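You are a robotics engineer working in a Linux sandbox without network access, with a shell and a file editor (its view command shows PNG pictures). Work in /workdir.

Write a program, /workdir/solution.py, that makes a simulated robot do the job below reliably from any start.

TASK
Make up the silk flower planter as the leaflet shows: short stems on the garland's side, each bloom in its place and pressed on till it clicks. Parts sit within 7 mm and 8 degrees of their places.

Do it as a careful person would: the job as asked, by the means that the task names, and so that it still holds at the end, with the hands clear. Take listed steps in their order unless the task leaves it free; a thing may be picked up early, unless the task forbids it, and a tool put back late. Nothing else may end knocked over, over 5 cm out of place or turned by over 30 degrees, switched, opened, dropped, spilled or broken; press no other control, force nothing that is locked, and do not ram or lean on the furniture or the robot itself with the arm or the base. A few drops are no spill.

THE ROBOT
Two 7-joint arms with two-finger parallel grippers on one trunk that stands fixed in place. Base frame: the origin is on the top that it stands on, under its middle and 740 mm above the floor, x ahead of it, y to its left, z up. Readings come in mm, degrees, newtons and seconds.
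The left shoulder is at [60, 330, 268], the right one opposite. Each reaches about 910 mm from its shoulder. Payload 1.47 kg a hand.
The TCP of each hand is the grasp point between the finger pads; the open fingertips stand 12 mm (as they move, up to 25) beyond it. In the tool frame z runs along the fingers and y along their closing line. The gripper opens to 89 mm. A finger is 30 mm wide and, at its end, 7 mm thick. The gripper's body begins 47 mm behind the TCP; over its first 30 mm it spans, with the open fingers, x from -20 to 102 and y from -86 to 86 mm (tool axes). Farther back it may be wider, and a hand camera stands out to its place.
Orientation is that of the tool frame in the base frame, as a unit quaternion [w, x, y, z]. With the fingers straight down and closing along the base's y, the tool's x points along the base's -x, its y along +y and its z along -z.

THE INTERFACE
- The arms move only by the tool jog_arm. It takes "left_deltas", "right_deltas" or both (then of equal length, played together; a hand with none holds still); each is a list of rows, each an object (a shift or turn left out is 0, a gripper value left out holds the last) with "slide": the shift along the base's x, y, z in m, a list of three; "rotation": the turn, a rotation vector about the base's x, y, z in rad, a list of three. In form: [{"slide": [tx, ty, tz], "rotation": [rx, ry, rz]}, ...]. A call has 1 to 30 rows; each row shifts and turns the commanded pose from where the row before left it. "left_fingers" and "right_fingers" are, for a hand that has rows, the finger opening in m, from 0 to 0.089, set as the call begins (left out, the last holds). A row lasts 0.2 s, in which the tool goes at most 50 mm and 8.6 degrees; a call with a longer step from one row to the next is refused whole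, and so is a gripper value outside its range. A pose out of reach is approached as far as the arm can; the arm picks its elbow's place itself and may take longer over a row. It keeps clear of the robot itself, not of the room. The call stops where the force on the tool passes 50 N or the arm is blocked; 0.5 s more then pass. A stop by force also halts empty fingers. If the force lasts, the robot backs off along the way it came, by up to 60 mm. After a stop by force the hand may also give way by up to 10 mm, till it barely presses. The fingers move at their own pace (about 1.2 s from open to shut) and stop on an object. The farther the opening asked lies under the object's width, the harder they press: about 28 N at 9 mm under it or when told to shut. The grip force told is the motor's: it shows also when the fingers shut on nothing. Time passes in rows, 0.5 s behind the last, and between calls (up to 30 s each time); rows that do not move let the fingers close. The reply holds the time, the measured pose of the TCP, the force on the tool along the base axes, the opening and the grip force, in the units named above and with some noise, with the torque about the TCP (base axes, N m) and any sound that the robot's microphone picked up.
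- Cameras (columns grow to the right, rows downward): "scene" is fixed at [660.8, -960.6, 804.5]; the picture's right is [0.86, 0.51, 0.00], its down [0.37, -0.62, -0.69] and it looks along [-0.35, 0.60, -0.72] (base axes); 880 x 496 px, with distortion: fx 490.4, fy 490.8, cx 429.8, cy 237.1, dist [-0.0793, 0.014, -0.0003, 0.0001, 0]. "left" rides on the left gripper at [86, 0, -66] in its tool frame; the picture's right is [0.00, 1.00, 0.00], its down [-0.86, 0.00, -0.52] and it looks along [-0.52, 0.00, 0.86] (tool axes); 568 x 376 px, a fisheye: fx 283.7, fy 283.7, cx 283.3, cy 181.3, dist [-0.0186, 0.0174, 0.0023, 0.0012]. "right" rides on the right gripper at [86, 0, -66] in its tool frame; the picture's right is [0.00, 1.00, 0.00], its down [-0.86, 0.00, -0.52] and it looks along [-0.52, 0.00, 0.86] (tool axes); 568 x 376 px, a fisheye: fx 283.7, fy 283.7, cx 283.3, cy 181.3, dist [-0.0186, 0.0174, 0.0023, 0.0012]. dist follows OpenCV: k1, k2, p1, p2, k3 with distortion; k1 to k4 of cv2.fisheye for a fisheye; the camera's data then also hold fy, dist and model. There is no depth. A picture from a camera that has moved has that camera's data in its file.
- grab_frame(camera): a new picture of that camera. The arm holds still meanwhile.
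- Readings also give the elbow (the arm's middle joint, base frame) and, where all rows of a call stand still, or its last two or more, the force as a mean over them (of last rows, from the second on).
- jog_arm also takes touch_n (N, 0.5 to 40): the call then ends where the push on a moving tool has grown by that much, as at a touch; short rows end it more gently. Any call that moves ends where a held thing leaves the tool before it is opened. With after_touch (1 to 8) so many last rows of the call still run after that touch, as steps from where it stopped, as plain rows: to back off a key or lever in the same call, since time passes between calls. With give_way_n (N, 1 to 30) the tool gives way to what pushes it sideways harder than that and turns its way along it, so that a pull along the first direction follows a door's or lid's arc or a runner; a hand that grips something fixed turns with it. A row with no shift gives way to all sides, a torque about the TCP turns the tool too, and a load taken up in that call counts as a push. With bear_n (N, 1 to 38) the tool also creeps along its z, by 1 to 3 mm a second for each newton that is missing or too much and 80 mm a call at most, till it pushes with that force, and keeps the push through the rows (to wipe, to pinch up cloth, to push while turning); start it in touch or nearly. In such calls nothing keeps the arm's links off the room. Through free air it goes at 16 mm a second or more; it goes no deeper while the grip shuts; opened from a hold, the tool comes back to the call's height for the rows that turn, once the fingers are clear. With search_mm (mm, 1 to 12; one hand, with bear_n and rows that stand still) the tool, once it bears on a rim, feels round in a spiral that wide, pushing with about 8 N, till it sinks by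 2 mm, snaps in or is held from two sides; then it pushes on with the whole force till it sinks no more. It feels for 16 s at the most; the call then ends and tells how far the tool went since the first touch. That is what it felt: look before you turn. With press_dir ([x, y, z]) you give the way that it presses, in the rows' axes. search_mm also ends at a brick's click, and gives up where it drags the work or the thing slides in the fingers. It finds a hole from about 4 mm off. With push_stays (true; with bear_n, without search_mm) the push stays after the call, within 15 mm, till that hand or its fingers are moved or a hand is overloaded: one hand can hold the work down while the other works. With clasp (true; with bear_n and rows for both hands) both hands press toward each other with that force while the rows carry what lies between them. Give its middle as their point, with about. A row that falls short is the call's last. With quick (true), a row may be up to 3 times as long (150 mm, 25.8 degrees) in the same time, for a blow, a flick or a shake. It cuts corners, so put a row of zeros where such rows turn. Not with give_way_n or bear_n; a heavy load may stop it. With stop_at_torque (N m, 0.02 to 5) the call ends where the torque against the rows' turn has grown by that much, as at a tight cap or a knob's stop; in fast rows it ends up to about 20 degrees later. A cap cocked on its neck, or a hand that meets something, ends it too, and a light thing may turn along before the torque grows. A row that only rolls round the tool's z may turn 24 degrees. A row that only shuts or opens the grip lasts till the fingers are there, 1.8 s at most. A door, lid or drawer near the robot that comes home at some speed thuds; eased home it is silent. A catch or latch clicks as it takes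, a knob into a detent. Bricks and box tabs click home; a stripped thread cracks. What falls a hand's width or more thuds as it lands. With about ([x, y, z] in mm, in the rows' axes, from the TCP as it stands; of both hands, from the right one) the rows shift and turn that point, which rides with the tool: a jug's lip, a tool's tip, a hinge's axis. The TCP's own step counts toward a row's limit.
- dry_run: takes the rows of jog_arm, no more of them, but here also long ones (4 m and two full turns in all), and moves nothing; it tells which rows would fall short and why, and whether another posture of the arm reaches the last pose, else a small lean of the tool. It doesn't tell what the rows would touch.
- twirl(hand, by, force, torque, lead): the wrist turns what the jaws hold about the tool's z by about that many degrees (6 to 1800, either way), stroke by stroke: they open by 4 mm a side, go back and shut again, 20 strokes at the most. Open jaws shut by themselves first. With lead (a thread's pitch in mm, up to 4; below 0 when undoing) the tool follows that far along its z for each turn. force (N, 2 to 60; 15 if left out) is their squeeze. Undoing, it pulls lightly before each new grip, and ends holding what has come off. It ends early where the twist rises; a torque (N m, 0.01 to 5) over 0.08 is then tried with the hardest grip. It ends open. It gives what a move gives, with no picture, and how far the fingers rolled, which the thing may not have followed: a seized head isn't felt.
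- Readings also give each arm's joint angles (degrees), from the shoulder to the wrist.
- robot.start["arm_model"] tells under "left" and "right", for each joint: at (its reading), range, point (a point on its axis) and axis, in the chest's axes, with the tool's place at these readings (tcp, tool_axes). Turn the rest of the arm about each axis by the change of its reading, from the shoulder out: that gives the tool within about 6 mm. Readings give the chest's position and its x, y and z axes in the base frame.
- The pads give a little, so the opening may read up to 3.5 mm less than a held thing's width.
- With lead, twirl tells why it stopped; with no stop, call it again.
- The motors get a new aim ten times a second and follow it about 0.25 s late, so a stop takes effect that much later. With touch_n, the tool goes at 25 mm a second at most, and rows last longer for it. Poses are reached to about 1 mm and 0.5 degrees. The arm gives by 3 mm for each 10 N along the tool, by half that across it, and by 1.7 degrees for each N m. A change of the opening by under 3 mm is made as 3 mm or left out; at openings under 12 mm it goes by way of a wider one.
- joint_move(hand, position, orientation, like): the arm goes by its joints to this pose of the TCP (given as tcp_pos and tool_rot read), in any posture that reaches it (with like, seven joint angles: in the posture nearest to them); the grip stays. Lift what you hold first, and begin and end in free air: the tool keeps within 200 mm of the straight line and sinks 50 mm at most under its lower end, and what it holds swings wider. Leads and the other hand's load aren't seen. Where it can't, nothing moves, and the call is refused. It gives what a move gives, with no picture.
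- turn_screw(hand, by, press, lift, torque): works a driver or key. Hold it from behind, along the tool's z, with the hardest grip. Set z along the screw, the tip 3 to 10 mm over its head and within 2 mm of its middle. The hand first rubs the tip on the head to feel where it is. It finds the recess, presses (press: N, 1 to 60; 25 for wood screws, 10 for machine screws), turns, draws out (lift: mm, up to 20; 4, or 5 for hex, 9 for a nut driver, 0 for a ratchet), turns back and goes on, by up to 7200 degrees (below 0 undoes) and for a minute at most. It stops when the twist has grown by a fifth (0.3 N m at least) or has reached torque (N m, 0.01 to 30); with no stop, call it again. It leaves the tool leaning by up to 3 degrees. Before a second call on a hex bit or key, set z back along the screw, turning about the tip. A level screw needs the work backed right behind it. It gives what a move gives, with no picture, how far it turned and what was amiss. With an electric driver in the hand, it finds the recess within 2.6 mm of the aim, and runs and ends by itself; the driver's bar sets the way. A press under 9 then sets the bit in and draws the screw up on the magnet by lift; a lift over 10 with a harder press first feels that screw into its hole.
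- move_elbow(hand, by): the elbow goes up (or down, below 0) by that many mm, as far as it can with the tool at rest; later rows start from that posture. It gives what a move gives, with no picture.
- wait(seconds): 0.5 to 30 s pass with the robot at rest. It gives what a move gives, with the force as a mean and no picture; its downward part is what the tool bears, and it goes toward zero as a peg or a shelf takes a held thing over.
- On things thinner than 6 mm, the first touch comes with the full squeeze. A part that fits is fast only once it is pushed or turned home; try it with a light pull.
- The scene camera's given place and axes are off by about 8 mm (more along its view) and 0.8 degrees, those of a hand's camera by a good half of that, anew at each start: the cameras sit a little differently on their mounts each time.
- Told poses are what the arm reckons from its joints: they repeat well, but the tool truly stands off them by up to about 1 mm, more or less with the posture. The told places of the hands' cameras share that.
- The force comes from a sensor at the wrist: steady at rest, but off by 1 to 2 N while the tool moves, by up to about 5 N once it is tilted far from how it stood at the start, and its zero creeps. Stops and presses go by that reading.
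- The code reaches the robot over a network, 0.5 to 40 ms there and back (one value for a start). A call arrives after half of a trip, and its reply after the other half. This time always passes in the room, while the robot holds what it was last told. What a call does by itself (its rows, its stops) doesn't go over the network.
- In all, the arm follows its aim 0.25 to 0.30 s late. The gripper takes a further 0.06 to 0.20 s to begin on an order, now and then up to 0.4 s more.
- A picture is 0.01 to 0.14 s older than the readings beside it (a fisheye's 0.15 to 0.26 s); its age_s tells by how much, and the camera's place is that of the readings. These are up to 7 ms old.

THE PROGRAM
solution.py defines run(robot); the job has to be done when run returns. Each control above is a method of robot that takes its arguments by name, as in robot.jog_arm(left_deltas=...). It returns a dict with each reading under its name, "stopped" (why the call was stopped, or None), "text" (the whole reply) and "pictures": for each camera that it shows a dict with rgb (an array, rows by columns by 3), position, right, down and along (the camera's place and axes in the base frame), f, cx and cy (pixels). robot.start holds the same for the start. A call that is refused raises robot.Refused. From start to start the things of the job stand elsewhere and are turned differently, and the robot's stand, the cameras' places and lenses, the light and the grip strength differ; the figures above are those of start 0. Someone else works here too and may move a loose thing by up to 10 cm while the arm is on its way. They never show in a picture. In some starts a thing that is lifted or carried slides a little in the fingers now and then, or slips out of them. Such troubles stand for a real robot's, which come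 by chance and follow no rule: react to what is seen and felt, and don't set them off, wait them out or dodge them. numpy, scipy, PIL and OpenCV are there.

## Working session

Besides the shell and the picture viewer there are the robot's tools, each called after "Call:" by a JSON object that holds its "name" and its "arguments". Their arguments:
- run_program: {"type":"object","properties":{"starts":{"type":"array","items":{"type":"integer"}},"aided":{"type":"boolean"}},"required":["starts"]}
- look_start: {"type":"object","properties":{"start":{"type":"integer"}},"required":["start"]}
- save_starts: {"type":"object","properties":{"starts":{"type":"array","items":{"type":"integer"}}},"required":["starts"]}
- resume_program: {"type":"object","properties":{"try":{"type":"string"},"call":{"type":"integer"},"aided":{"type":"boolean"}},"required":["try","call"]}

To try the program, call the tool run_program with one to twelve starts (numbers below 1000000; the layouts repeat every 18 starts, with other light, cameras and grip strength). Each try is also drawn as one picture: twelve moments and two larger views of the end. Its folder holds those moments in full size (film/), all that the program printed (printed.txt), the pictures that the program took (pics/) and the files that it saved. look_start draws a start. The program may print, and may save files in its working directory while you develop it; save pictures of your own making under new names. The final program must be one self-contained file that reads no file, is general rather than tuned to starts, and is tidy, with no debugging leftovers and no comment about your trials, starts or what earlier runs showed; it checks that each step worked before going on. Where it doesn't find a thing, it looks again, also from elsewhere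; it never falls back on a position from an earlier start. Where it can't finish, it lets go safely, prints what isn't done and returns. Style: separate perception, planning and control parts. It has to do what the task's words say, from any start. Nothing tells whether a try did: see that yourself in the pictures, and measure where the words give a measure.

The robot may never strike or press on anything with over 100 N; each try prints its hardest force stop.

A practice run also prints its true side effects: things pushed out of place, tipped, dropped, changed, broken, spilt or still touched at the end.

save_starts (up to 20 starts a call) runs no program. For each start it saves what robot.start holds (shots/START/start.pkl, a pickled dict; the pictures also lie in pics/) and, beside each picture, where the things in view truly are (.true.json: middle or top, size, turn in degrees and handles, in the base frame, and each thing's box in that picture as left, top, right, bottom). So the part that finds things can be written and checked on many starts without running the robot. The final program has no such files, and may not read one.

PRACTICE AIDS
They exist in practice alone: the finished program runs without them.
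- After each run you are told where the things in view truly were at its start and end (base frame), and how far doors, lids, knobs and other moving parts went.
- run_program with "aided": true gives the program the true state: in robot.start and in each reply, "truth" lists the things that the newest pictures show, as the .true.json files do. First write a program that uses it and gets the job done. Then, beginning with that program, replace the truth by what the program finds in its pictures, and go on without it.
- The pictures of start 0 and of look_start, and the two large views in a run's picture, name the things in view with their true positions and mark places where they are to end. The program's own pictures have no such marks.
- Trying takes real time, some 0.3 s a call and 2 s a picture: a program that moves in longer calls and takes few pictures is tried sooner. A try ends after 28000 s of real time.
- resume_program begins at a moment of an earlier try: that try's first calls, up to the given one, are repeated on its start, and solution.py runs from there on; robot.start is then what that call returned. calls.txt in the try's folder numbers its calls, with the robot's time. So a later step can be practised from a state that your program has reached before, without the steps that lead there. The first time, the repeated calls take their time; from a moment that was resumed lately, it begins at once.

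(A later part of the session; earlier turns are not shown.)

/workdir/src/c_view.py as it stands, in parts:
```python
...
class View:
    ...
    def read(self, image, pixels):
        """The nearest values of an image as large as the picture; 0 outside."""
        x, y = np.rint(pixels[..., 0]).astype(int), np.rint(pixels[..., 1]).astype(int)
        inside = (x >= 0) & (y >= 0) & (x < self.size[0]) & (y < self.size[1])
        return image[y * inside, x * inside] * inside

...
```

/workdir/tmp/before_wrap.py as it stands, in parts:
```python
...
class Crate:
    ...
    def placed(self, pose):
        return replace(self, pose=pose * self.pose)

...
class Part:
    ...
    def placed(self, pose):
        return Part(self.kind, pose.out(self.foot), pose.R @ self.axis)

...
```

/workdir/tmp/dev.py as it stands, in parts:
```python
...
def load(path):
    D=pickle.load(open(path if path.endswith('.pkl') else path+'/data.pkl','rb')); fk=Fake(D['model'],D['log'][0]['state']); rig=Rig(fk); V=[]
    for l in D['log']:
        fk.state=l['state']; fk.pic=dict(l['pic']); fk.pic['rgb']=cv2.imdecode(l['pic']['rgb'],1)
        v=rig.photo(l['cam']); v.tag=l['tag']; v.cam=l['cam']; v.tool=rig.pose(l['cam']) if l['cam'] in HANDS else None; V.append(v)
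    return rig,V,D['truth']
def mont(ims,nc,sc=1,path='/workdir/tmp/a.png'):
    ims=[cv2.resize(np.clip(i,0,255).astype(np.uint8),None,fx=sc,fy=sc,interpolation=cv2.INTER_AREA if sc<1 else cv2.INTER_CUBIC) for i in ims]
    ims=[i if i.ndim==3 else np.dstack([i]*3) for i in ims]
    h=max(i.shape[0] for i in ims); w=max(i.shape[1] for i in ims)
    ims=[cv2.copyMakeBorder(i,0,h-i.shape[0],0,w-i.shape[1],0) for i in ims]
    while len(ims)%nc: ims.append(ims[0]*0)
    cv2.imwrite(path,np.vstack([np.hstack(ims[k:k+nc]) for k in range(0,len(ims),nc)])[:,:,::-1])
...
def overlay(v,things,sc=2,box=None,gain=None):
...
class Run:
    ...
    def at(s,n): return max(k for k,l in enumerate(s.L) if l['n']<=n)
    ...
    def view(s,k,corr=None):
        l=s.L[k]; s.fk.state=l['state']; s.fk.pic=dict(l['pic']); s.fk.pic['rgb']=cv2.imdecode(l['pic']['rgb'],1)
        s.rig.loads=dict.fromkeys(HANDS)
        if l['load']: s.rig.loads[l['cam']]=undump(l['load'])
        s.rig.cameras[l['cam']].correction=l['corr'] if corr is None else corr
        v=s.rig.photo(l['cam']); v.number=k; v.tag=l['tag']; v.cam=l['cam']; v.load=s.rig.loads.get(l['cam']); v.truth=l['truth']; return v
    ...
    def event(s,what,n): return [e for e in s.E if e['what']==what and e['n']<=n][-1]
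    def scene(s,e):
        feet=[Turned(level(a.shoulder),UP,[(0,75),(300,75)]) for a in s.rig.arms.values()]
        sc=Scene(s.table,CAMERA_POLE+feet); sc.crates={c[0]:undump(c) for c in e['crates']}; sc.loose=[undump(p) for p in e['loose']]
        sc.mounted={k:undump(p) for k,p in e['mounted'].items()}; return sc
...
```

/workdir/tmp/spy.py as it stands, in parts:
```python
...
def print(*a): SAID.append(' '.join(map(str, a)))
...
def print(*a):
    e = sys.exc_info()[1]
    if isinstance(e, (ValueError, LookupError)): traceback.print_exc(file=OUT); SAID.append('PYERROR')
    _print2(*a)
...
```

View /workdir/tmp/a.png

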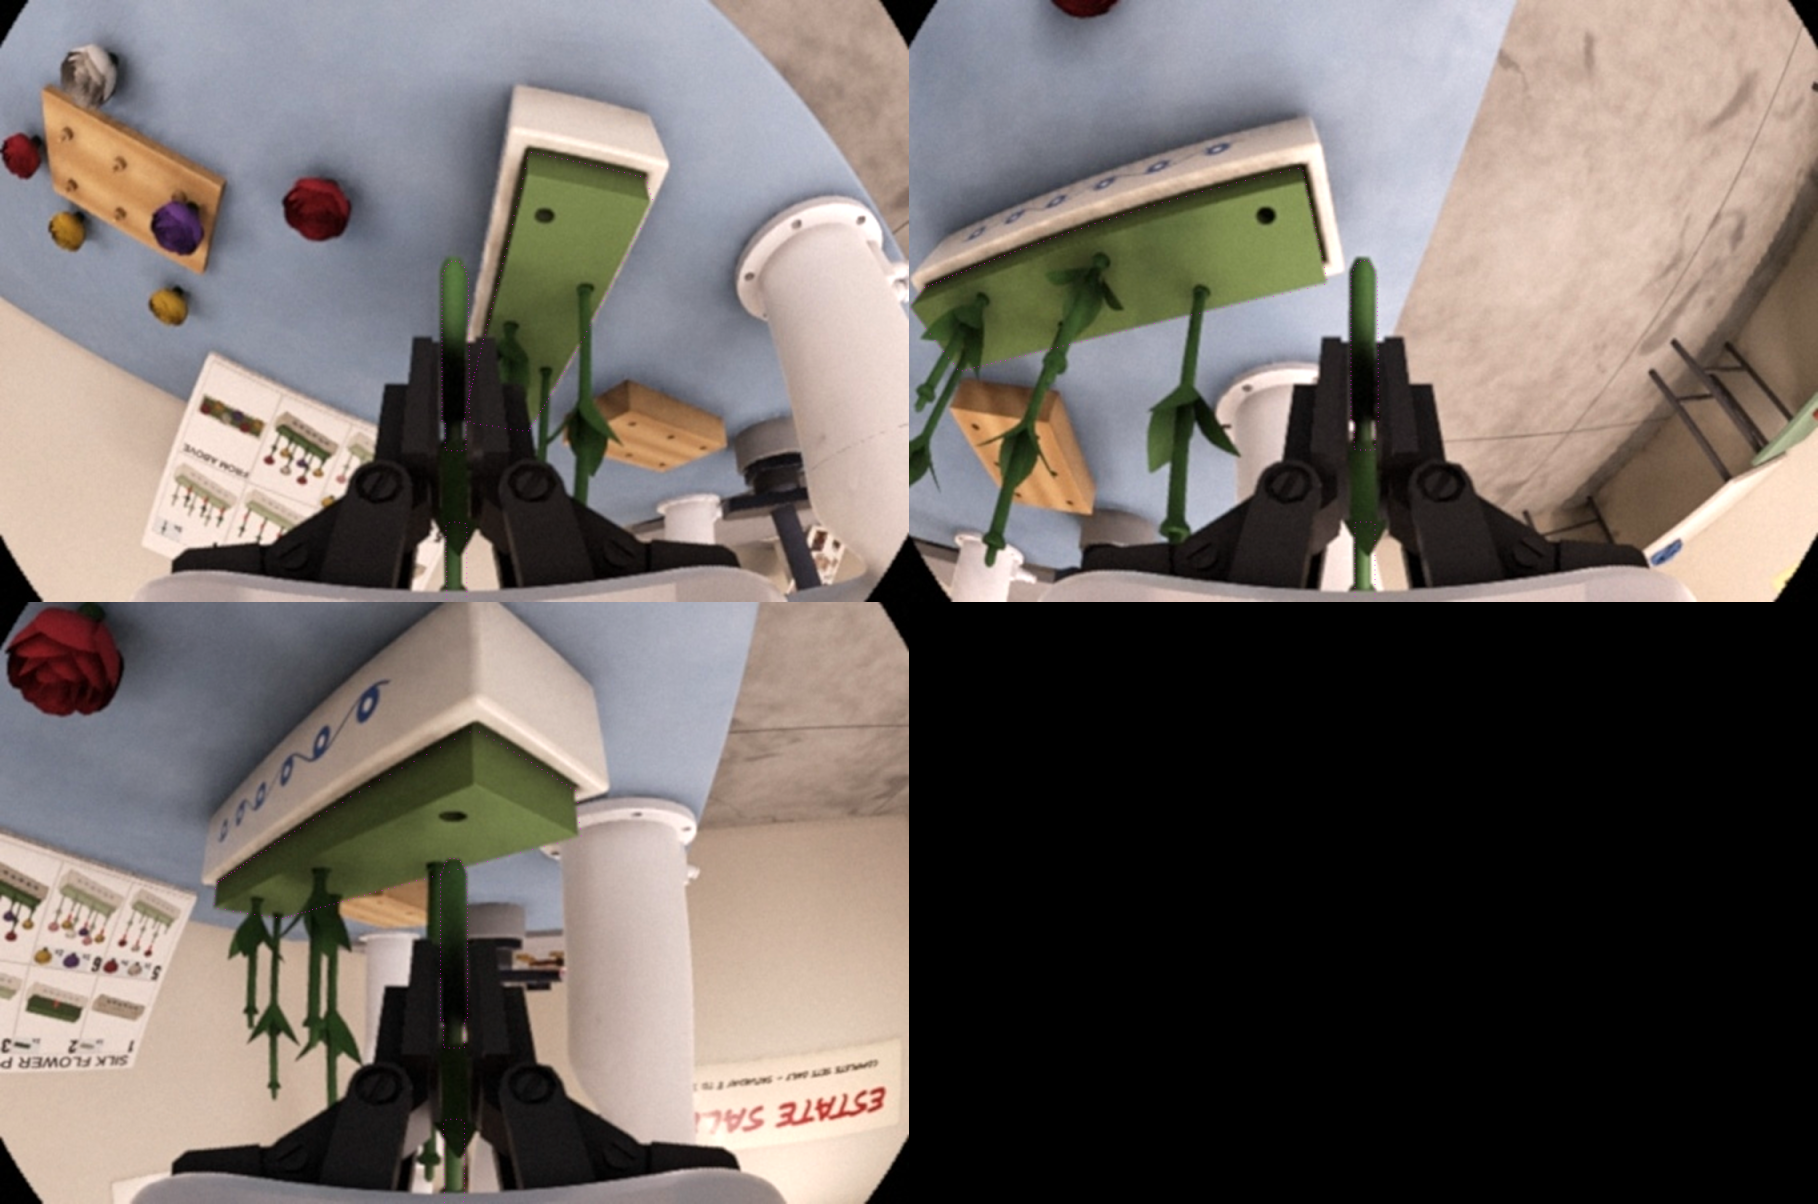

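```bash
cd /workdir && cat > tmp/t11.py <<'E'
exec(open('/workdir/tmp/dev.py').read())
R=Run('033_start63'); k=R.at(385); e=R.event('plan',385); sc=R.scene(e)
ims=[]
for j in (k-4,k-3,k+1,k+2,k+3,k+4):
    v=R.view(j); print(j,R.L[j]['n'],v.cam,v.tag,v.load and (v.load.foot,v.load.axis))
    th=[v.load.placed(v.tool)] if v.load else []
    ims.append(overlay(v,th,2 if v.cam!='scene' else 1.3))
mont(ims,2,0.7)
E
python3 tmp/t11.py; sed -n '426,436p' runs/033_start63/calls.txt | cut -c1-250; cat src/e_find.py | sed -n 150,249p
```

```text
74 362 right study None
75 366 right pick None
79 429 scene survey None
80 432 right sweep (array([22.55, -0.27, 52.85]), array([-0.73,  0.01, -0.69]))
81 436 scene survey None
82 439 right sweep None
426 676.2 s jog_arm
427 680.5 s jog_arm
428 681.6 s wait
429 681.6 s grab_frame
430 684.2 s joint_move
431 685.3 s wait
432 685.3 s grab_frame
433 687.4 s joint_move
434 688.7 s jog_arm
435 689.8 s wait
436 689.8 s grab_frame
    It most likely rests on the ground, but may also lie on something else."""
    def merit(middle, axes):
        height, leans = min(middle[2] - ground, BLOOM_WAIST), angle_between(axes, UP)
        likely = sum(np.exp(-((leans - lean) / 18) ** 2 - ((height - waist) / 6) ** 2)
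                     for lean, waist in BLOOM_RESTS.items())
        raised = np.clip((middle[2] - ground - BLOOM_WAIST) / 4, 0, 1)
        return socket_evidence(middle, axes, views, walls) / len(views) + 0.25 * likely * (1 - 0.5 * raised)

    middle = fit(bloom, views, walls, SHIFT_ONLY, reaches=(16, 12, 8, 5, 3))[0].middle
    standing, lying = (level(middle) + (ground + BLOOM_RESTS[lean]) * UP for lean in (UPRIGHT, ON_ITS_SIDE))
    standing, _ = fit(Part(bloom.kind, standing - BLOOM_WAIST * UP, UP), views, walls, SLIDE_ONLY, reaches=(12, 8))
    starts = [(standing.middle, UP, SLIDE_ONLY), (middle, UP, SHIFT_ONLY), (middle, -UP, SHIFT_ONLY)]
    for at, leans, doubt in ((middle, range(12, 170, 12), (5, 5, 5, 8, 8, 8)),
                             (lying, [ON_ITS_SIDE], (5, 5, 0.5, 1, 1, 12))):
        slanted = np.array([turn(heading(yaw), lean) @ UP for lean in leans for yaw in range(0, 360, 12)])
        starts.append((at, slanted[np.argmax(merit(at, slanted))], doubt))
    fits = [fit(Part(bloom.kind, at - BLOOM_WAIST * axis, axis), views, walls, doubt, reaches=(5, 3, 2))
            for at, axis, doubt in starts]
    fits = fits[:3] + [(seen, share) for seen, share in fits[3:] if 9 < seen.lean < 165]
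    return max(fits, key=lambda found: found[1] + 0.4 * merit(found[0].middle, found[0].axis[None])[0])


def study_holder(holder, views, walls=()):
    """The holder on whichever side it lies, which its outline and its holes tell; and the share of that outline."""
    options = []
    for roll in (0, 90, 180, 270):
        seen, share = fit(holder.rolled(roll), views, walls, reaches=(6, 4, 2))
        sights = [view.pose.p - seen.middle for view in views]
        facing = sum(norm(sight) < 500 and angle_between(sight, seen.pose.R[:, 2]) < 56 for sight in sights)
        placed, count = fit_holes(seen, views, doubt=(2, 2, 2, 1, 1, 1))
        options.append((share + 0.3 * (count - 1.5 * facing) / (4 * facing + 2) + 0.03 * (roll == 0), placed, share))
    return max(options, key=lambda option: option[0])[1:]


def tumbled_holder(views, table):
    """The holder however it lies, sought along the space that shows its colour; None if it isn't seen."""
    points = kept = Hull(views, table, [], []).points(OLIVE)
    for radius in (150, 80, 55, 45):
        if len(kept) < 4000:
            return None
        middle = np.median(kept, 0)
        line = np.linalg.svd(kept - middle, full_matrices=False)[2][0]
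        kept = points[(norm(np.cross(points - middle, line)) < radius) & (norm(points - middle) < 170)]
    centred = Pose(kept.mean(0), axes_from(UP - line * line[2], line))
    rough = Crate("holder", centred * Pose(-SIZES["holder"][2] / 2 * UP))
    fits = [fit(rough.rolled(roll), views, reaches=(18, 11, 6, 3)) for roll in range(0, 180, 20)]
    holder, share = study_holder(max(fits, key=lambda found: found[1])[0], views)
    return holder if share > 0.25 else None


def find_holder(views, table, floor):
    """The holder, which is expected to stand on a floor of this height. Its holes tell whether it does."""
    holder, count = find_crate("holder", views, table, floor=floor, least=0.6), 0
    if holder:
        holder, count = fit_holes(holder, views, reach=14, doubt=(10, 10, 10, 2, 2, 5))
    if count < 8 or holder.lean > 3 or abs(holder.pose.p[2] - floor) > 4:
        holder = tumbled_holder(views, table) or holder
    if holder is None:
        return None
    for height in (0.0, PLANTER_FLOOR):
        pose = upright(level(holder.pose.p) + height * UP, bearing(holder.pose.R[:, 0]))
        standing = Crate("holder", pose, seated=height > 0)
        if abs(holder.pose.p[2] - height) < 4 and holder.lean < 3:
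            if not standing.seated or presence(planter_round(standing), views, [standing.box]) > 0:
                return fit_holes(standing, views)[0]
    return replace(holder, seated=False)


def pushed_along(holder, view):
    """Whether the holder's holes show farther along it than where they should."""
    counts = [len(find_holes(view, holder.placed(Pose(slide * holder.pose.R[:, 0])), 15)[0]) for slide in (0, -28, 28)]
    return max(counts) >= counts[0] + 2


def planter_round(holder):
    return Crate("planter", upright(level(holder.pose.p), bearing(holder.pose.R[:, 0])))


# How a part may have slid along itself (mm) or turned between the pads (degrees); the first is none.
SLIPS = [(0, 0)] + [(0, twist) for twist in (-8, 8, -16, 16, -24, 24)] + [(slide, 0) for slide in (-6, 6, -12, 12)]


def study_load(load, view):
    """The load as the hand's own picture shows it, in the tool frame; None if it isn't there."""
    believed = load.placed(view.tool)
    if load.kind == "holder":
        seen, count = fit_holes(believed, [view.bare()], reach=15, doubt=(8, 0.5, 3, 0.2, 4, 0.2))
        if seen.pose.gap(believed.pose)[1] < 2.2:
            seen, count = fit_holes(believed, [view.bare()], reach=15, doubt=(8, 0.5, 3, 0.2, 0.2, 0.2))
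        return seen.placed(view.tool.inverse()) if count >= 2 else None
    along = (np.array([0, 0, fingertip(7) - 8]) - load.foot) @ load.axis
    pivot, bare = view.tool * Pose(load.at(along), axes_from(load.axis, (0, 1, 0))), [view.bare()]
    doubt = (0.5, 1.0, 3.0, 3.0, 1.5, 1e-3) if load.is_stem else (1.0, 1.5, 1.5, 3.0, 5.0, 1e-3)
    starts = [pivot.nudged([0, 0, slide, twist, 0, 0]) for slide, twist in SLIPS]
    fits = [fit(believed.placed(start * pivot.inverse()), bare, (), doubt, start, reaches=(10, 6, 3, 2))
            for start in starts]
    seen, share = max(fits, key=lambda found: found[1])
    if share < max(fits[0][1] + 0.14, 0.66):
        seen, share = fits[0]
    return seen.placed(view.tool.inverse()) if share > 0.13 else None
```

View /workdir/tmp/a.png

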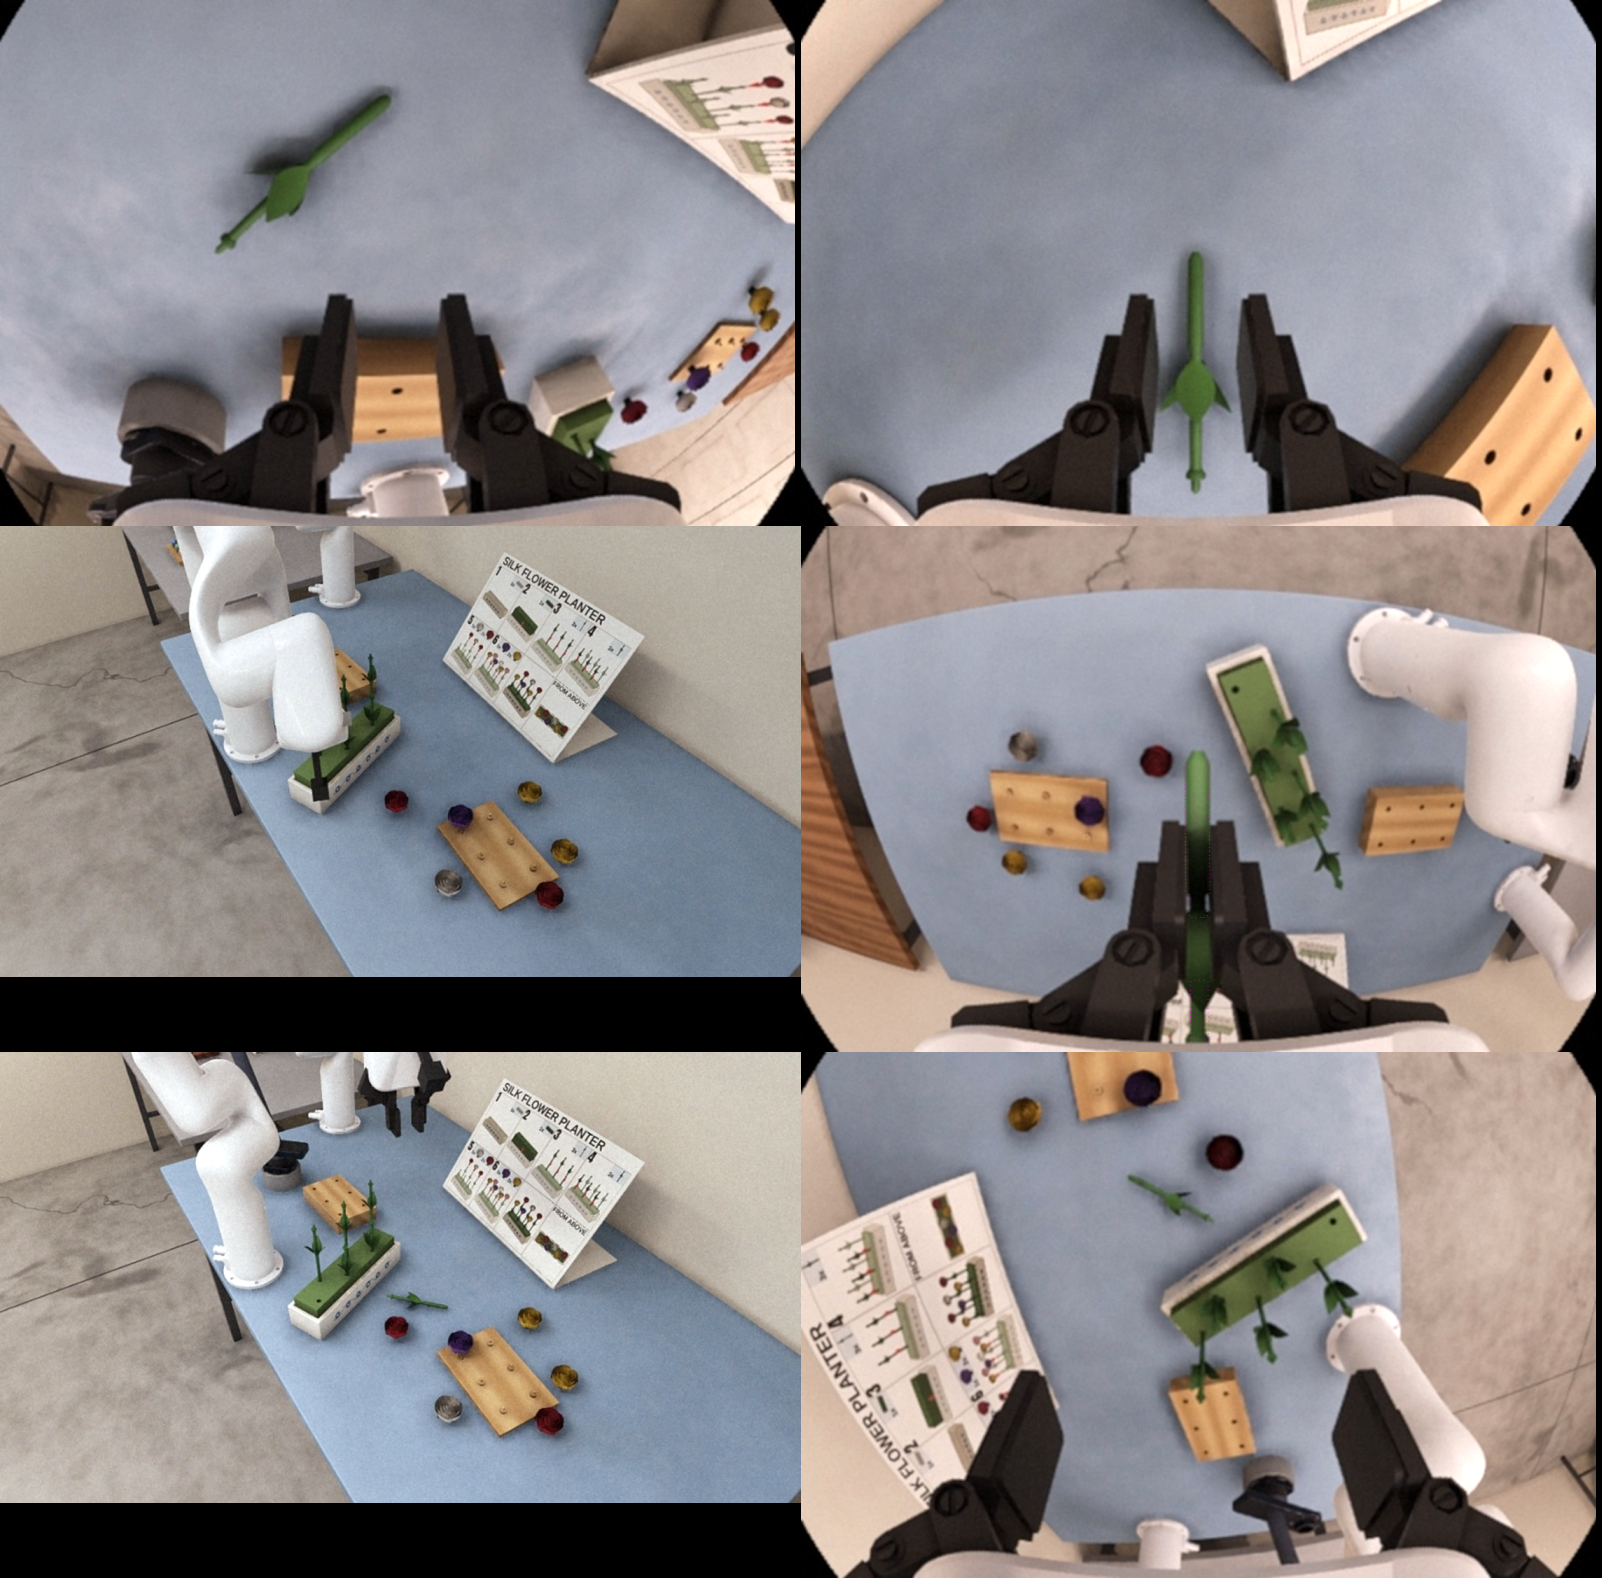

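```bash
cd /workdir && cat > tmp/t12.py <<'E'
import re,glob,collections
C=collections.Counter(); 
for f in sorted(glob.glob('/workdir/runs/03[23]_start*/log.txt')):
    kind=None; tries=[]; on=False
    for l in open(f):
        m=re.search(r'picked (\w+) (\w+) .*mount True',l)
        if m: kind=m.group(2); tries=[]; continue
        if 'PLAN' in l or 'TROUBLE' in l or 'stem stands' in l or 'end;' in l:
            if kind and kind!='holder' and tries:
                n=next((k for k,t in enumerate(tries) if not t[1]),None)
                C[('stem' if kind in('long','short') else 'bloom', n)]+=1
                if n!=0: print(f.split('/')[-2],kind,n,[ (t[0],t[1]) for t in tries][:16] if n and n<8 else '', l.strip()[:100] if 'TROUBLE' in l else '')
            kind=None; continue
        m=re.search(r'jog (\d+) \[(.*?)\]',l)
        if m and kind and int(m.group(1))>=4: tries.append((m.group(2).split(),'stopped' in l))
print(sorted(C.items(),key=str))
E
python3 tmp/t12.py | cut -c1-330
```

```text
032_start48 long 1 [(['333.4', '206.2', '165.6'], True), (['333.7', '209.5', '159.5'], False), (['333.9', '209.1', '125.9'], True)] 
032_start50 white None  
032_start51 purple None  
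032_start52 short 1 [(['280.3', '255.4', '114.1'], True), (['281.', '251.7', '107.1'], False), (['280.8', '251.5', '100.6'], False)] 
032_start55 long 2 [(['344.2', '-225.9', '128.3'], True), (['345.', '-229.9', '128.2'], True), (['343.9', '-223.3', '122.4'], False), (['344.2', '-223.1', '111.8'], True)] 
032_start55 white None  
032_start58 white None  [492  778s c 94] TROUBLE the white bloom does not click ['run', 'run', 'advance', 'press_bloom', 'pr
033_start61 short 1 [(['267.5', '228.3', '110.'], True), (['267.4', '228.4', '110.5'], False), (['268.7', '228.8', '106.9'], False), (['268.7', '229.5', '100.9'], False)] 
033_start61 yellow 1 [(['275.2', '244.6', '189.4'], True), (['277.5', '241.9', '184.2'], False)] 
033_start63 short 13  [426  676s c 64] TROUBLE the short stem sticks 11 mm above its place ['run', 'run', 'advance', 'plan
033_start63 short 4 [(['257.8', '-469.9', '118.'], True), (['256.', '-466.1', '118.2'], True), (['258.5', '-474.1', '118.'], True), (['253.8', '-468.9', '118.2'], True), (['261.1', '-470.5', '110.6'], False), (['261.4', '-470.9', '100.7'], False)] 
033_start64 short 1 [(['410.8', '371.7', '116.4'], True), (['408.4', '369.', '109.1'], False), (['409.1', '368.9', '101.9'], False)] 
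033_start64 yellow 2 [(['402.5', '363.1', '185.3'], True), (['402.9', '360.9', '185.8'], True), (['403.', '366.4', '178.6'], False)] 
033_start66 red None  
033_start68 yellow 1 [(['484.2', '-368.3', '183.8'], True), (['480.9', '-368.2', '177.'], False)] 
033_start68 purple None  
033_start69 long 2 [(['275.2', '150.1', '150.8'], True), (['274.3', '153.', '151.'], True), (['275.8', '146.4', '144.5'], False), (['275.9', '146.4', '106.3'], False)] 
033_start70 red 1 [(['401.8', '298.8', '243.'], True), (['398.4', '298.8', '235.1'], False)] [402  623s c 77] TROUBLE the red bloom does not click ['run', 'run', 'advance', 'press_bloom', 'pres
[(('bloom', 0), 130), (('bloom', 1), 3), (('bloom', 2), 1), (('bloom', None), 6), (('stem', 0), 136), (('stem', 1), 4), (('stem', 13), 1), (('stem', 2), 2), (('stem', 4), 1)]
```

```bash
cd /workdir && cat src/b_kit.py src/c_view.py
```

```text
# The kit. Boxes are length, width and height; their frame stands under their middle, x along them.
SIZES = {"planter": (270.0, 76.0, 52.0), "holder": (250.0, 56.0, 62.0), "block": (170.0, 104.0, 36.0),
         "board": (190.0, 125.0, 10.0)}
PLANTER_WALL = 8.0
PLANTER_FLOOR = 8.0
HOLES = np.array([(x, -16.0 * (-1) ** i, SIZES["holder"][2]) for i, x in enumerate(np.linspace(-105, 105, 6))])
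HOLE_DEPTH = 45.0
LEAFLET = np.array([420.0, 297.0])
LEAFLET_LEAN = 27.0
STEM_LENGTH = {"long": 179.0, "short": 124.0}
STEM_FOOT = 48.0
PIN = 9.0
BLOOMS = ("red", "white", "yellow", "purple")
BLOOM_HEIGHT = 40.0
BLOOM_WIDTH = 44.0
BLOOM_WAIST = 27.0
UPRIGHT, ON_ITS_SIDE, UPSIDE_DOWN = 0, 52, 180
BLOOM_RESTS = {UPRIGHT: BLOOM_WAIST, ON_ITS_SIDE: 20.5, UPSIDE_DOWN: 13.0}  # the waist's height, by lean
SOCKET = [(0, 5.5), (9, 5.5)]
PETALS = [(9.5, 7), (12, 13), (18, 19), (25, 21.5), (33, 21), (39, 14)]

# What the leaflet shows, step by step: the part for each hole. The holder's -y is the garland's side.
STEPS = [{None: "holder"}, {1: "long", 3: "long", 5: "long"}, {0: "short", 2: "short", 4: "short"},
         {1: "red", 3: "white", 5: "red"}, {0: "yellow", 2: "purple", 4: "yellow"}]

# Colour classes, one bit each. A pixel with none shows nothing that can be told.
TABLE, WHITE, WOOD, OLIVE, GREEN, RED, YELLOW, PURPLE = (1 << bit for bit in range(8))
PALE, BACKGROUND = WHITE | WOOD, TABLE | WHITE | WOOD
COLOURS = {"planter": PALE, "holder": OLIVE | GREEN, "block": PALE, "board": PALE, "leaflet": 255 ^ TABLE,
           "long": GREEN, "short": GREEN, "red": RED, "white": WHITE, "yellow": YELLOW, "purple": PURPLE}


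class Box:
    def __init__(self, pose, low, high):
        low, high = np.array(low, float), np.array(high, float)
        self.pose, self.half = pose * Pose((low + high) / 2), (high - low) / 2
        reach = np.abs(self.pose.R) @ self.half
        self.bounds = self.pose.p - reach, self.pose.p + reach

    @classmethod
    def standing(cls, pose, size):
        return cls(pose, (-size[0] / 2, -size[1] / 2, 0), (size[0] / 2, size[1] / 2, size[2]))

    def corners(self):
        return self.pose.out(self.half * list(itertools.product((-1, 1), repeat=3)))

    def distance(self, points):
        over = np.abs(self.pose.into(points)) - self.half
        return norm(np.maximum(over, 0)) + np.minimum(over.max(-1), 0)

    def crossed(self, eye, points):
        """Where the lines of sight to the points enter the box, as shares of their lengths; infinite if never."""
        start = self.pose.into(eye)
        run = self.pose.into(points) - start + 1e-9
        a, b = (-self.half - start) / run, (self.half - start) / run
        enter, leave = np.minimum(a, b).max(-1), np.maximum(a, b).min(-1)
        return np.where((enter < leave) & (leave > 0), enter, np.inf)


class Turned:
    """A solid of revolution, given by its radius along its axis."""

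    def __init__(self, foot, axis, outline):
        self.foot, self.axis, self.outline = np.array(foot, float), unit(axis), np.array(outline, float)
        ends = self.foot + np.outer(self.outline[[0, -1], 0], self.axis)
        radius = self.outline[:, 1].max()
        self.bounds = ends.min(0) - radius, ends.max(0) + radius

    def corners(self):
        ring = heading(np.arange(0, 360, 15.0)) @ axes_from(self.axis, (0.36, 0.48, 0.8)).T
        return np.vstack([self.foot + along * self.axis + radius * ring for along, radius in self.outline])

    def distance(self, points):
        along = (points - self.foot) @ self.axis
        flat = np.stack([along, norm(points - self.foot - along[:, None] * self.axis)], -1)
        rim = np.vstack([self.outline[0] * [1, 0], self.outline, self.outline[-1] * [1, 0]])
        start, run = rim[:-1], np.diff(rim, axis=0)
        offset = flat[:, None] - start
        share = np.clip((offset * run).sum(-1) / np.maximum((run * run).sum(-1), 1e-9), 0, 1)
        gap = norm(offset - share[..., None] * run).min(1)
        inside = flat[:, 1] < np.interp(along, *self.outline.T, left=-1, right=-1)
        return np.where(inside, -gap, gap)


class Foliage(Turned):
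    """Where a stem's leaves may be. They fill little of it."""


class Balls:
    def __init__(self, spheres):
        self.centres, self.radii = spheres[:, :3], spheres[:, 3]
        self.bounds = (self.centres - self.radii[:, None]).min(0), (self.centres + self.radii[:, None]).max(0)

    def distance(self, points):
        return (cdist(points, self.centres) - self.radii).min(1)


FAR = 45.0


def clearance(solids, centres, radii):
    """The gap between each sphere and the nearest solid, FAR at the most."""
    points, reach = centres.reshape(-1, 3), np.broadcast_to(radii, centres.shape[:-1]).ravel()
    gaps = np.full(len(points), FAR)
    low, high = (points - (reach + FAR)[:, None]).T.copy(), (points + (reach + FAR)[:, None]).T.copy()
    for solid in solids:
        near = np.flatnonzero((low[2] < solid.bounds[1][2]) & (high[2] > solid.bounds[0][2]))
        for k in (0, 1):
            near = near[(low[k, near] < solid.bounds[1][k]) & (high[k, near] > solid.bounds[0][k])]
        if len(near):
            gaps[near] = np.minimum(gaps[near], solid.distance(points[near]) - reach[near])
    return gaps.reshape(centres.shape[:-1])


def beads(*corners, spacing=0.7):
    """Spheres (x, y, z, radius) strung along a line of such spheres."""
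    corners = np.array(corners, float)
    strung = [corners[:1]]
    for a, b in zip(corners, corners[1:]):
        count = int(np.ceil(norm(b[:3] - a[:3]) / (spacing * (a[3] + b[3]) / 2)))
        strung.append(np.linspace(a, b, count + 1)[1:])
    return np.vstack(strung)


def placed_spheres(spheres, pose):
    return np.column_stack([pose.out(spheres[:, :3]), spheres[:, 3]])


@dataclass(eq=False)
class Crate:
    """The planter, the holder (seated once it is in the planter), a wooden rack, or the leaflet
    (its frame is under its front edge, y to its back)."""
    kind: str
    pose: Pose
    seated: bool = False

    @property
    def middle(self):
        return self.box.pose.p

    @property
    def lean(self):
        return angle_between(self.pose.R[:, 2], UP)

    @property
    def overturned(self):
        return self.lean > 50

    @property
    def box(self):
        if self.kind == "leaflet":
            return Box.standing(self.pose * Pose(R=turn((1, 0, 0), -LEAFLET_LEAN)), (LEAFLET[0], 2, LEAFLET[1]))
        return Box.standing(self.pose, SIZES[self.kind])

    def walls(self):
        """What can't be seen through."""
        if self.kind != "planter":
            return [self.box]
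        x, y, z = np.array(SIZES["planter"]) * [0.5, 0.5, 1]
        return [Box(self.pose, low, high) for low, high in (
            ((-x, -y, 0), (x, PLANTER_WALL - y, z)), ((-x, y - PLANTER_WALL, 0), (x, y, z)),
            ((-x, -y, 0), (PLANTER_WALL - x, y, z)), ((x - PLANTER_WALL, -y, 0), (x, y, z)),
            ((-x, -y, 0), (x, y, PLANTER_FLOOR)))]

    def solids(self):
        """What can't be moved through: that takes in the board's pegs and the leaflet's stand."""
        if self.kind == "board":
            return [self.box] + [Turned(self.pose.out((x, y, 0)), UP, [(0, 6), (17, 6), (17.1, 2), (25, 2)])
                                 for x in (-62, 0, 62) for y in (-32, 32)]
        if self.kind == "leaflet":
            return [Box(self.box.pose, -self.box.half - 4, self.box.half + [4, 150, 4])]
        return self.walls()

    def pieces(self):
        """Convex pieces to look for, each with its colours and how exactly it is known."""
        if self.seated:
            x, y, z = np.array(SIZES["holder"]) * [0.5, 0.5, 1]
            return [(Box(self.pose, (-x, -y, SIZES["planter"][2] - PLANTER_FLOOR), (x, y, z)), OLIVE, 0.8)]
        return [(self.box, COLOURS[self.kind], 0.4)]

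    def probes(self):
        """Points that show its colour from all sides."""
        return self.box.pose.out(0.85 * self.box.half * grid((-1, -0.5, 0, 0.5, 1), (-1, 0, 1), (0, 1)).reshape(-1, 3))

    def spheres(self):
        length, width, height = SIZES[self.kind]
        end, side = length / 2 - 12, width / 2 - 12
        rows = [beads((-end, y, z, 16), (end, y, z, 16), spacing=1.4) for y in (-side, side) for z in (13, height - 13)]
        return placed_spheres(np.vstack(rows), self.pose)

    def placed(self, pose):
        return replace(self, pose=pose * self.pose)

    def rolled(self, degrees):
        """Turned about its long axis."""
        return self.placed(Pose().turned(turn(self.pose.R[:, 0], degrees), self.middle))

    def frames(self):
        """Its frame, and the others in which it looks the same."""
        return [self.pose * upright((0, 0, 0), yaw) for yaw in (0, 180)]

    def motion_to(self, other):
        return min(other.frames(), key=lambda frame: frame.gap(self.pose)[1]) * self.pose.inverse()


@dataclass(eq=False)
class Part:
    """A stem or a bloom: where its lower end is and which way it points from there."""
    kind: str
    foot: np.ndarray
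    axis: np.ndarray

    @property
    def is_stem(self):
        return self.kind in STEM_LENGTH

    @property
    def length(self):
        return STEM_LENGTH.get(self.kind, BLOOM_HEIGHT)

    @property
    def tip(self):
        return self.at(self.length)

    @property
    def middle(self):
        return self.at(self.length / 2 if self.is_stem else BLOOM_WAIST)

    @property
    def lean(self):
        return angle_between(self.axis, UP)

    @property
    def overturned(self):
        return not self.is_stem and self.lean > 110

    def at(self, along):
        return self.foot + np.multiply.outer(along, self.axis)

    def _turned(self, outline):
        return Turned(self.foot, self.axis, outline)

    def leaves(self):
        return Foliage(self.foot, self.axis, [(self.length - 70, 3), (self.length - 42, 22), (self.length - 39, 22)])

    def solids(self):
        if not self.is_stem:
            return [self._turned(SOCKET + PETALS)]
        end = self.length
        return [self._turned([(0, 4), (STEM_FOOT, 4), (STEM_FOOT + 1, 3), (end - 15, 3), (end - 12, 5), (end - PIN, 5),
                              (end - PIN + 0.1, 2), (end, 2)]), self.leaves()]

    def pieces(self):
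        """Convex pieces to look for, each with its colours and how exactly it is known."""
        if not self.is_stem:
            return [(self._turned(PETALS), COLOURS[self.kind], 1.2), (self._turned(SOCKET), GREEN | OLIVE, 0.4)]
        end = self.length
        outlines = [[(0, 1.5), (2, 3), (5, 4), (STEM_FOOT, 4)], [(STEM_FOOT, 3), (end - 68, 3)],
                    [(end - 45, 3), (end - 14, 3)], [(end - 14, 3), (end - 11, 5), (end - PIN, 5)],
                    [(end - PIN, 2), (end - 2, 2), (end, 0.8)]]
        return [(self._turned(outline), GREEN, 0.25) for outline in outlines]

    def probes(self):
        """Points that show its colour from all sides."""
        if self.is_stem:
            return self.at(np.linspace(8, self.length - 12, 14))
        return self.middle + 7 * grid(*[(-1, 1)] * 3).reshape(-1, 3)

    def spheres(self):
        if self.is_stem:
            return np.vstack([beads((*self.at(4.0), 4), (*self.at(self.length - 4), 4), spacing=2),
                              [(*self.at(self.length - 48), 20)]])
        return np.array([(*self.at(5.5), 5.5), (*self.at(BLOOM_WAIST), 22)])

    def placed(self, pose):
        return Part(self.kind, pose.out(self.foot), pose.R @ self.axis)

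    def frames(self):
        """Frames at its foot, with z along it, all round. The first has a level x."""
        first = Pose(self.foot, axes_from(self.axis, np.cross(UP, self.axis) + [0, 1e-6, 0]))
        return [first * upright((0, 0, 0), roll) for roll in np.arange(0, 360, 7.5)]

    def motion_to(self, other):
        return Pose(other.foot, turn_between(self.axis, other.axis)) * Pose(-self.foot)


# ======================================================================================
# Perception
# ======================================================================================

class Camera:
    """What is learnt about a camera: its place on the tool, how it sits off that, and how the table looks to it."""
    DOUBT = np.array([4, 4, 8, 0.5, 0.5, 0.5])

    def __init__(self):
        self.mount = None
        self.correction = np.zeros(6)
        self.table_tints = []
        self.views = weakref.WeakSet()

    @property
    def plausible(self):
        return np.all(np.abs(self.correction) < 3.5 * self.DOUBT)

    def correct(self, correction):
        self.correction = correction
        for view in self.views:
            view.renew()


def tints(rgb):
    """Lightness, blueness and greenness on a logarithmic scale."""
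    r, g, b = np.moveaxis(np.log(rgb + 6), -1, 0)
    return np.stack([g, b - r, g - (r + b) / 2], -1)


def table_tint(tint):
    """The tint of the table: the commonest one among the bluest pixels."""
    lit = tint[tint[:, 0] > np.percentile(tint[:, 0], 90) - 1.0]
    usual = np.median(lit[lit[:, 1] > np.percentile(lit[:, 1], 92) - 0.1], 0)
    for _ in range(3):
        usual = np.median(lit[np.abs(lit[:, 1] - usual[1]) < 0.09], 0)
    return usual


def colour_classes(tint, near_robot):
    """The class of each pixel, from its tint less the table's."""
    light, blue, green = np.moveaxis(tint, -1, 0)
    rules = [((green > 0.15) & (green > -0.85 * blue), GREEN), ((green > 0.15) & (green > -0.42 * blue), OLIVE),
             ((green < -0.18) & (blue < green), RED), (green < -0.18, PURPLE),
             ((blue < -0.75) & (green > 0.33 + 0.17 * np.maximum(blue, -1.3)), YELLOW),
             (light < np.where(near_robot, -1.1, -1.8), 0),
             (blue < -0.57 + 0.35 * np.clip(light, -0.3, 0.35), WOOD), (blue < -0.15, WHITE)]
    return np.select(*zip(*rules), TABLE).astype(np.uint8)


def with_stems(classes, ground_classes, contrast):
    """Stems blur into their ground: thin lines count as green if they are olive, or darker and greener than it."""
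    broad = cv2.morphologyEx((classes == OLIVE).astype(np.uint8), cv2.MORPH_OPEN, np.ones((7, 7)))
    olive = (classes == OLIVE) & (cv2.dilate(broad, np.ones((3, 3))) == 0)
    dark = (contrast[..., 0] < -0.25) & (contrast[..., 2] > 0.06) & (ground_classes & BACKGROUND > 0)
    return np.where(olive | dark & (classes & (BACKGROUND | YELLOW) > 0), GREEN, classes).astype(np.uint8)


class View:
    """One picture with its camera and the spheres that stand for the robot and its load, which are blanked out.

    A hand's picture also has the pose of its tool and the spheres of its gripper."""

    def __init__(self, picture, camera, robot_spheres, tool=None, gripper=None):
        self.rgb = np.asarray(picture["rgb"], np.float32)
        self.size = np.array(self.rgb.shape[1::-1])
        self.focal = np.array([picture["f"], picture.get("fy", picture["f"])])
        self.centre = np.array([picture["cx"], picture["cy"]])
        self.lens = np.array([*picture.get("dist", ()), 0, 0, 0, 0, 0], float)
        self.fisheye = picture.get("model") == "fisheye"
        axes = np.column_stack([picture["right"], picture["down"], picture["along"]])
        self.told = Pose(picture["position"], Rotation.from_matrix(axes).as_matrix())
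        if tool is not None:
            camera.mount = tool.into(self.told.p) if camera.mount is None else camera.mount
            self.told = Pose(tool.out(camera.mount), self.told.R)
        self.camera, self.robot_spheres, self.tool, self.gripper = camera, robot_spheres, tool, gripper
        smooth = cv2.GaussianBlur(self.rgb, (0, 0), 0.7)
        self.tint, self.ground_tint = tints(smooth), tints(cv2.morphologyEx(smooth, cv2.MORPH_CLOSE, np.ones((9, 9))))
        camera.views.add(self)
        self.renew()

    def renew(self):
        """Take in what is now known about the camera."""
        self.pose = self.told.nudged(self.camera.correction)
        self.hidden = self.covered(self.robot_spheres) | (self.rgb.max(-1) < 3)
        if len(self.camera.table_tints) < 7:
            self.camera.table_tints.append(table_tint(self.tint[~self.hidden][::9]))
        usual = np.percentile(self.camera.table_tints, 60, axis=0)
        near_robot = cv2.dilate(self.hidden.astype(np.uint8), np.ones((41, 41))) > 0
        classes = [colour_classes(tint - usual.astype(np.float32), near_robot)
                   for tint in (self.tint, self.ground_tint)]
        self.classes = with_stems(*classes, self.tint - self.ground_tint) * ~self.hidden

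    def bare(self):
        """The same picture for what is at the fingers, where nothing but the gripper can be in the way."""
        view = copy.copy(self)
        view.robot_spheres = self.gripper
        view.renew()
        return view

    def _bent(self, angle):
        """The distance from the picture's middle, in focal lengths, of rays at this angle to the camera's axis."""
        k = self.lens
        if self.fisheye:
            return angle * np.polyval([k[3], k[2], k[1], k[0], 1], np.minimum(angle, 1.4) ** 2)
        slope = np.tan(np.minimum(angle, 1.3))
        return slope * np.polyval([k[4], k[1], k[0], 1], np.minimum(slope, 1.5) ** 2)

    def pixels(self, points, pose=None):
        local = (pose or self.pose).into(points)
        aside = np.maximum(np.hypot(local[..., 0], local[..., 1]), 1e-9)
        scale = self._bent(np.arctan2(aside, local[..., 2])) / aside
        return local[..., :2] * scale[..., None] * self.focal + self.centre

    def on_level(self, pixels, height, pose=None):
        """Where the rays of these pixels meet a level plane."""
        pose = pose or self.pose
        flat = (np.asarray(pixels, float) - self.centre) / self.focal
        angles = np.linspace(0, 1.3, 400)
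        angle = np.interp(norm(flat), self._bent(angles), angles)[..., None]
        rays = np.concatenate([unit(flat) * np.sin(angle), np.cos(angle)], -1) @ pose.R.T
        return pose.p + rays * ((height - pose.p[2]) / np.minimum(rays[..., 2], -1e-3))[..., None]

    def read(self, image, pixels):
        """The nearest values of an image as large as the picture; 0 outside."""
        x, y = np.rint(pixels[..., 0]).astype(int), np.rint(pixels[..., 1]).astype(int)
        inside = (x >= 0) & (y >= 0) & (x < self.size[0]) & (y < self.size[1])
        return image[y * inside, x * inside] * inside

    def colours(self, pixels):
        """Colours between the pixels, for a table of places."""
        return cv2.remap(self.rgb, pixels.astype(np.float32), None, cv2.INTER_LINEAR)

    def covered(self, spheres):
        """The pixels that these spheres hide."""
        offsets, radii = spheres[:, :3] - self.pose.p, spheres[:, 3]
        distances = norm(offsets)
        ahead = (distances > radii + 12) & (offsets @ self.pose.R[:, 2] > 0.1 * distances)
        offsets, radii = offsets[ahead], radii[ahead] / np.sqrt(1 - (radii / distances)[ahead] ** 2)
        across = unit(np.cross(offsets, self.pose.R[:, 0]))
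        sides = np.stack([across, np.cross(unit(offsets), across)], 1) * radii[:, None, None]
        rims = self.pixels(self.pose.p + offsets[:, None] + heading(np.arange(0, 360, 30.0))[:, :2] @ sides)
        mask = np.zeros(self.rgb.shape[:2], np.uint8)
        for rim in np.rint(np.clip(rims, -3000, 3000)).astype(np.int32):
            cv2.fillConvexPoly(mask, rim, 1)
        return mask > 0

    def behind(self, points, walls):
        """Which points lie behind one of the boxes."""
        reach = 1 - 1.5 / norm(points - self.pose.p)
        return np.any([wall.crossed(self.pose.p, points) < reach for wall in walls] + [reach > 1], 0)


@dataclass
class Table:
    """The frame has its x along the wall and its y toward it. The top spans low to high; the wall is at high y."""
    frame: Pose
    low: np.ndarray
    high: np.ndarray

    def holds(self, points, margin=0.0):
        local = self.frame.into(points)[..., :2]
        return np.all((local > self.low + margin) & (local < self.high - margin), -1)

    def wall(self, doubt=45.0):
        return Box(self.frame, (-2000, self.high[1] - doubt, -300), (2000, 2000, 1500))

    def points(self, step, heights=(0.0,)):
        return self.frame.out(grid(*(np.arange(low, high, step) for low, high in zip(self.low, self.high)), heights))


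def find_table(view):
    """The table's top, from the straight edges of its colour. The wall stands at the nearer edge ahead."""
    blue = cv2.morphologyEx((view.classes == TABLE).astype(np.uint8), cv2.MORPH_OPEN, np.ones((7, 7)))
    patches = [c[:, 0] for c in cv2.findContours(blue, cv2.RETR_EXTERNAL, cv2.CHAIN_APPROX_NONE)[0]
               if cv2.contourArea(c) > 1500]
    if not patches:
        raise Trouble("the table is not in the picture")
    pixels = np.vstack(patches)
    points = view.on_level(pixels, 0.0)
    true_edge = np.all((pixels > 3) & (pixels < view.size - 4), 1)
    yaws = np.arange(0, 360, 0.5)
    reach = points @ heading(yaws).T
    extent = np.percentile(reach, 98, axis=0)
    support = (np.abs(reach[true_edge] - extent) < 10).sum(0)
    sides = np.argmax(support.reshape(4, -1).sum(0)) + np.arange(4) * len(yaws) // 4
    wall = min((k for k in sides if heading(yaws[k])[0] > 0.3), key=lambda k: extent[k])
    frame = upright((0, 0, 0), yaws[wall] - 90)
    low, high = np.percentile(frame.into(points)[:, :2], [1, 99], axis=0)
    return Table(frame, low, np.array([high[0], extent[wall]]))
```

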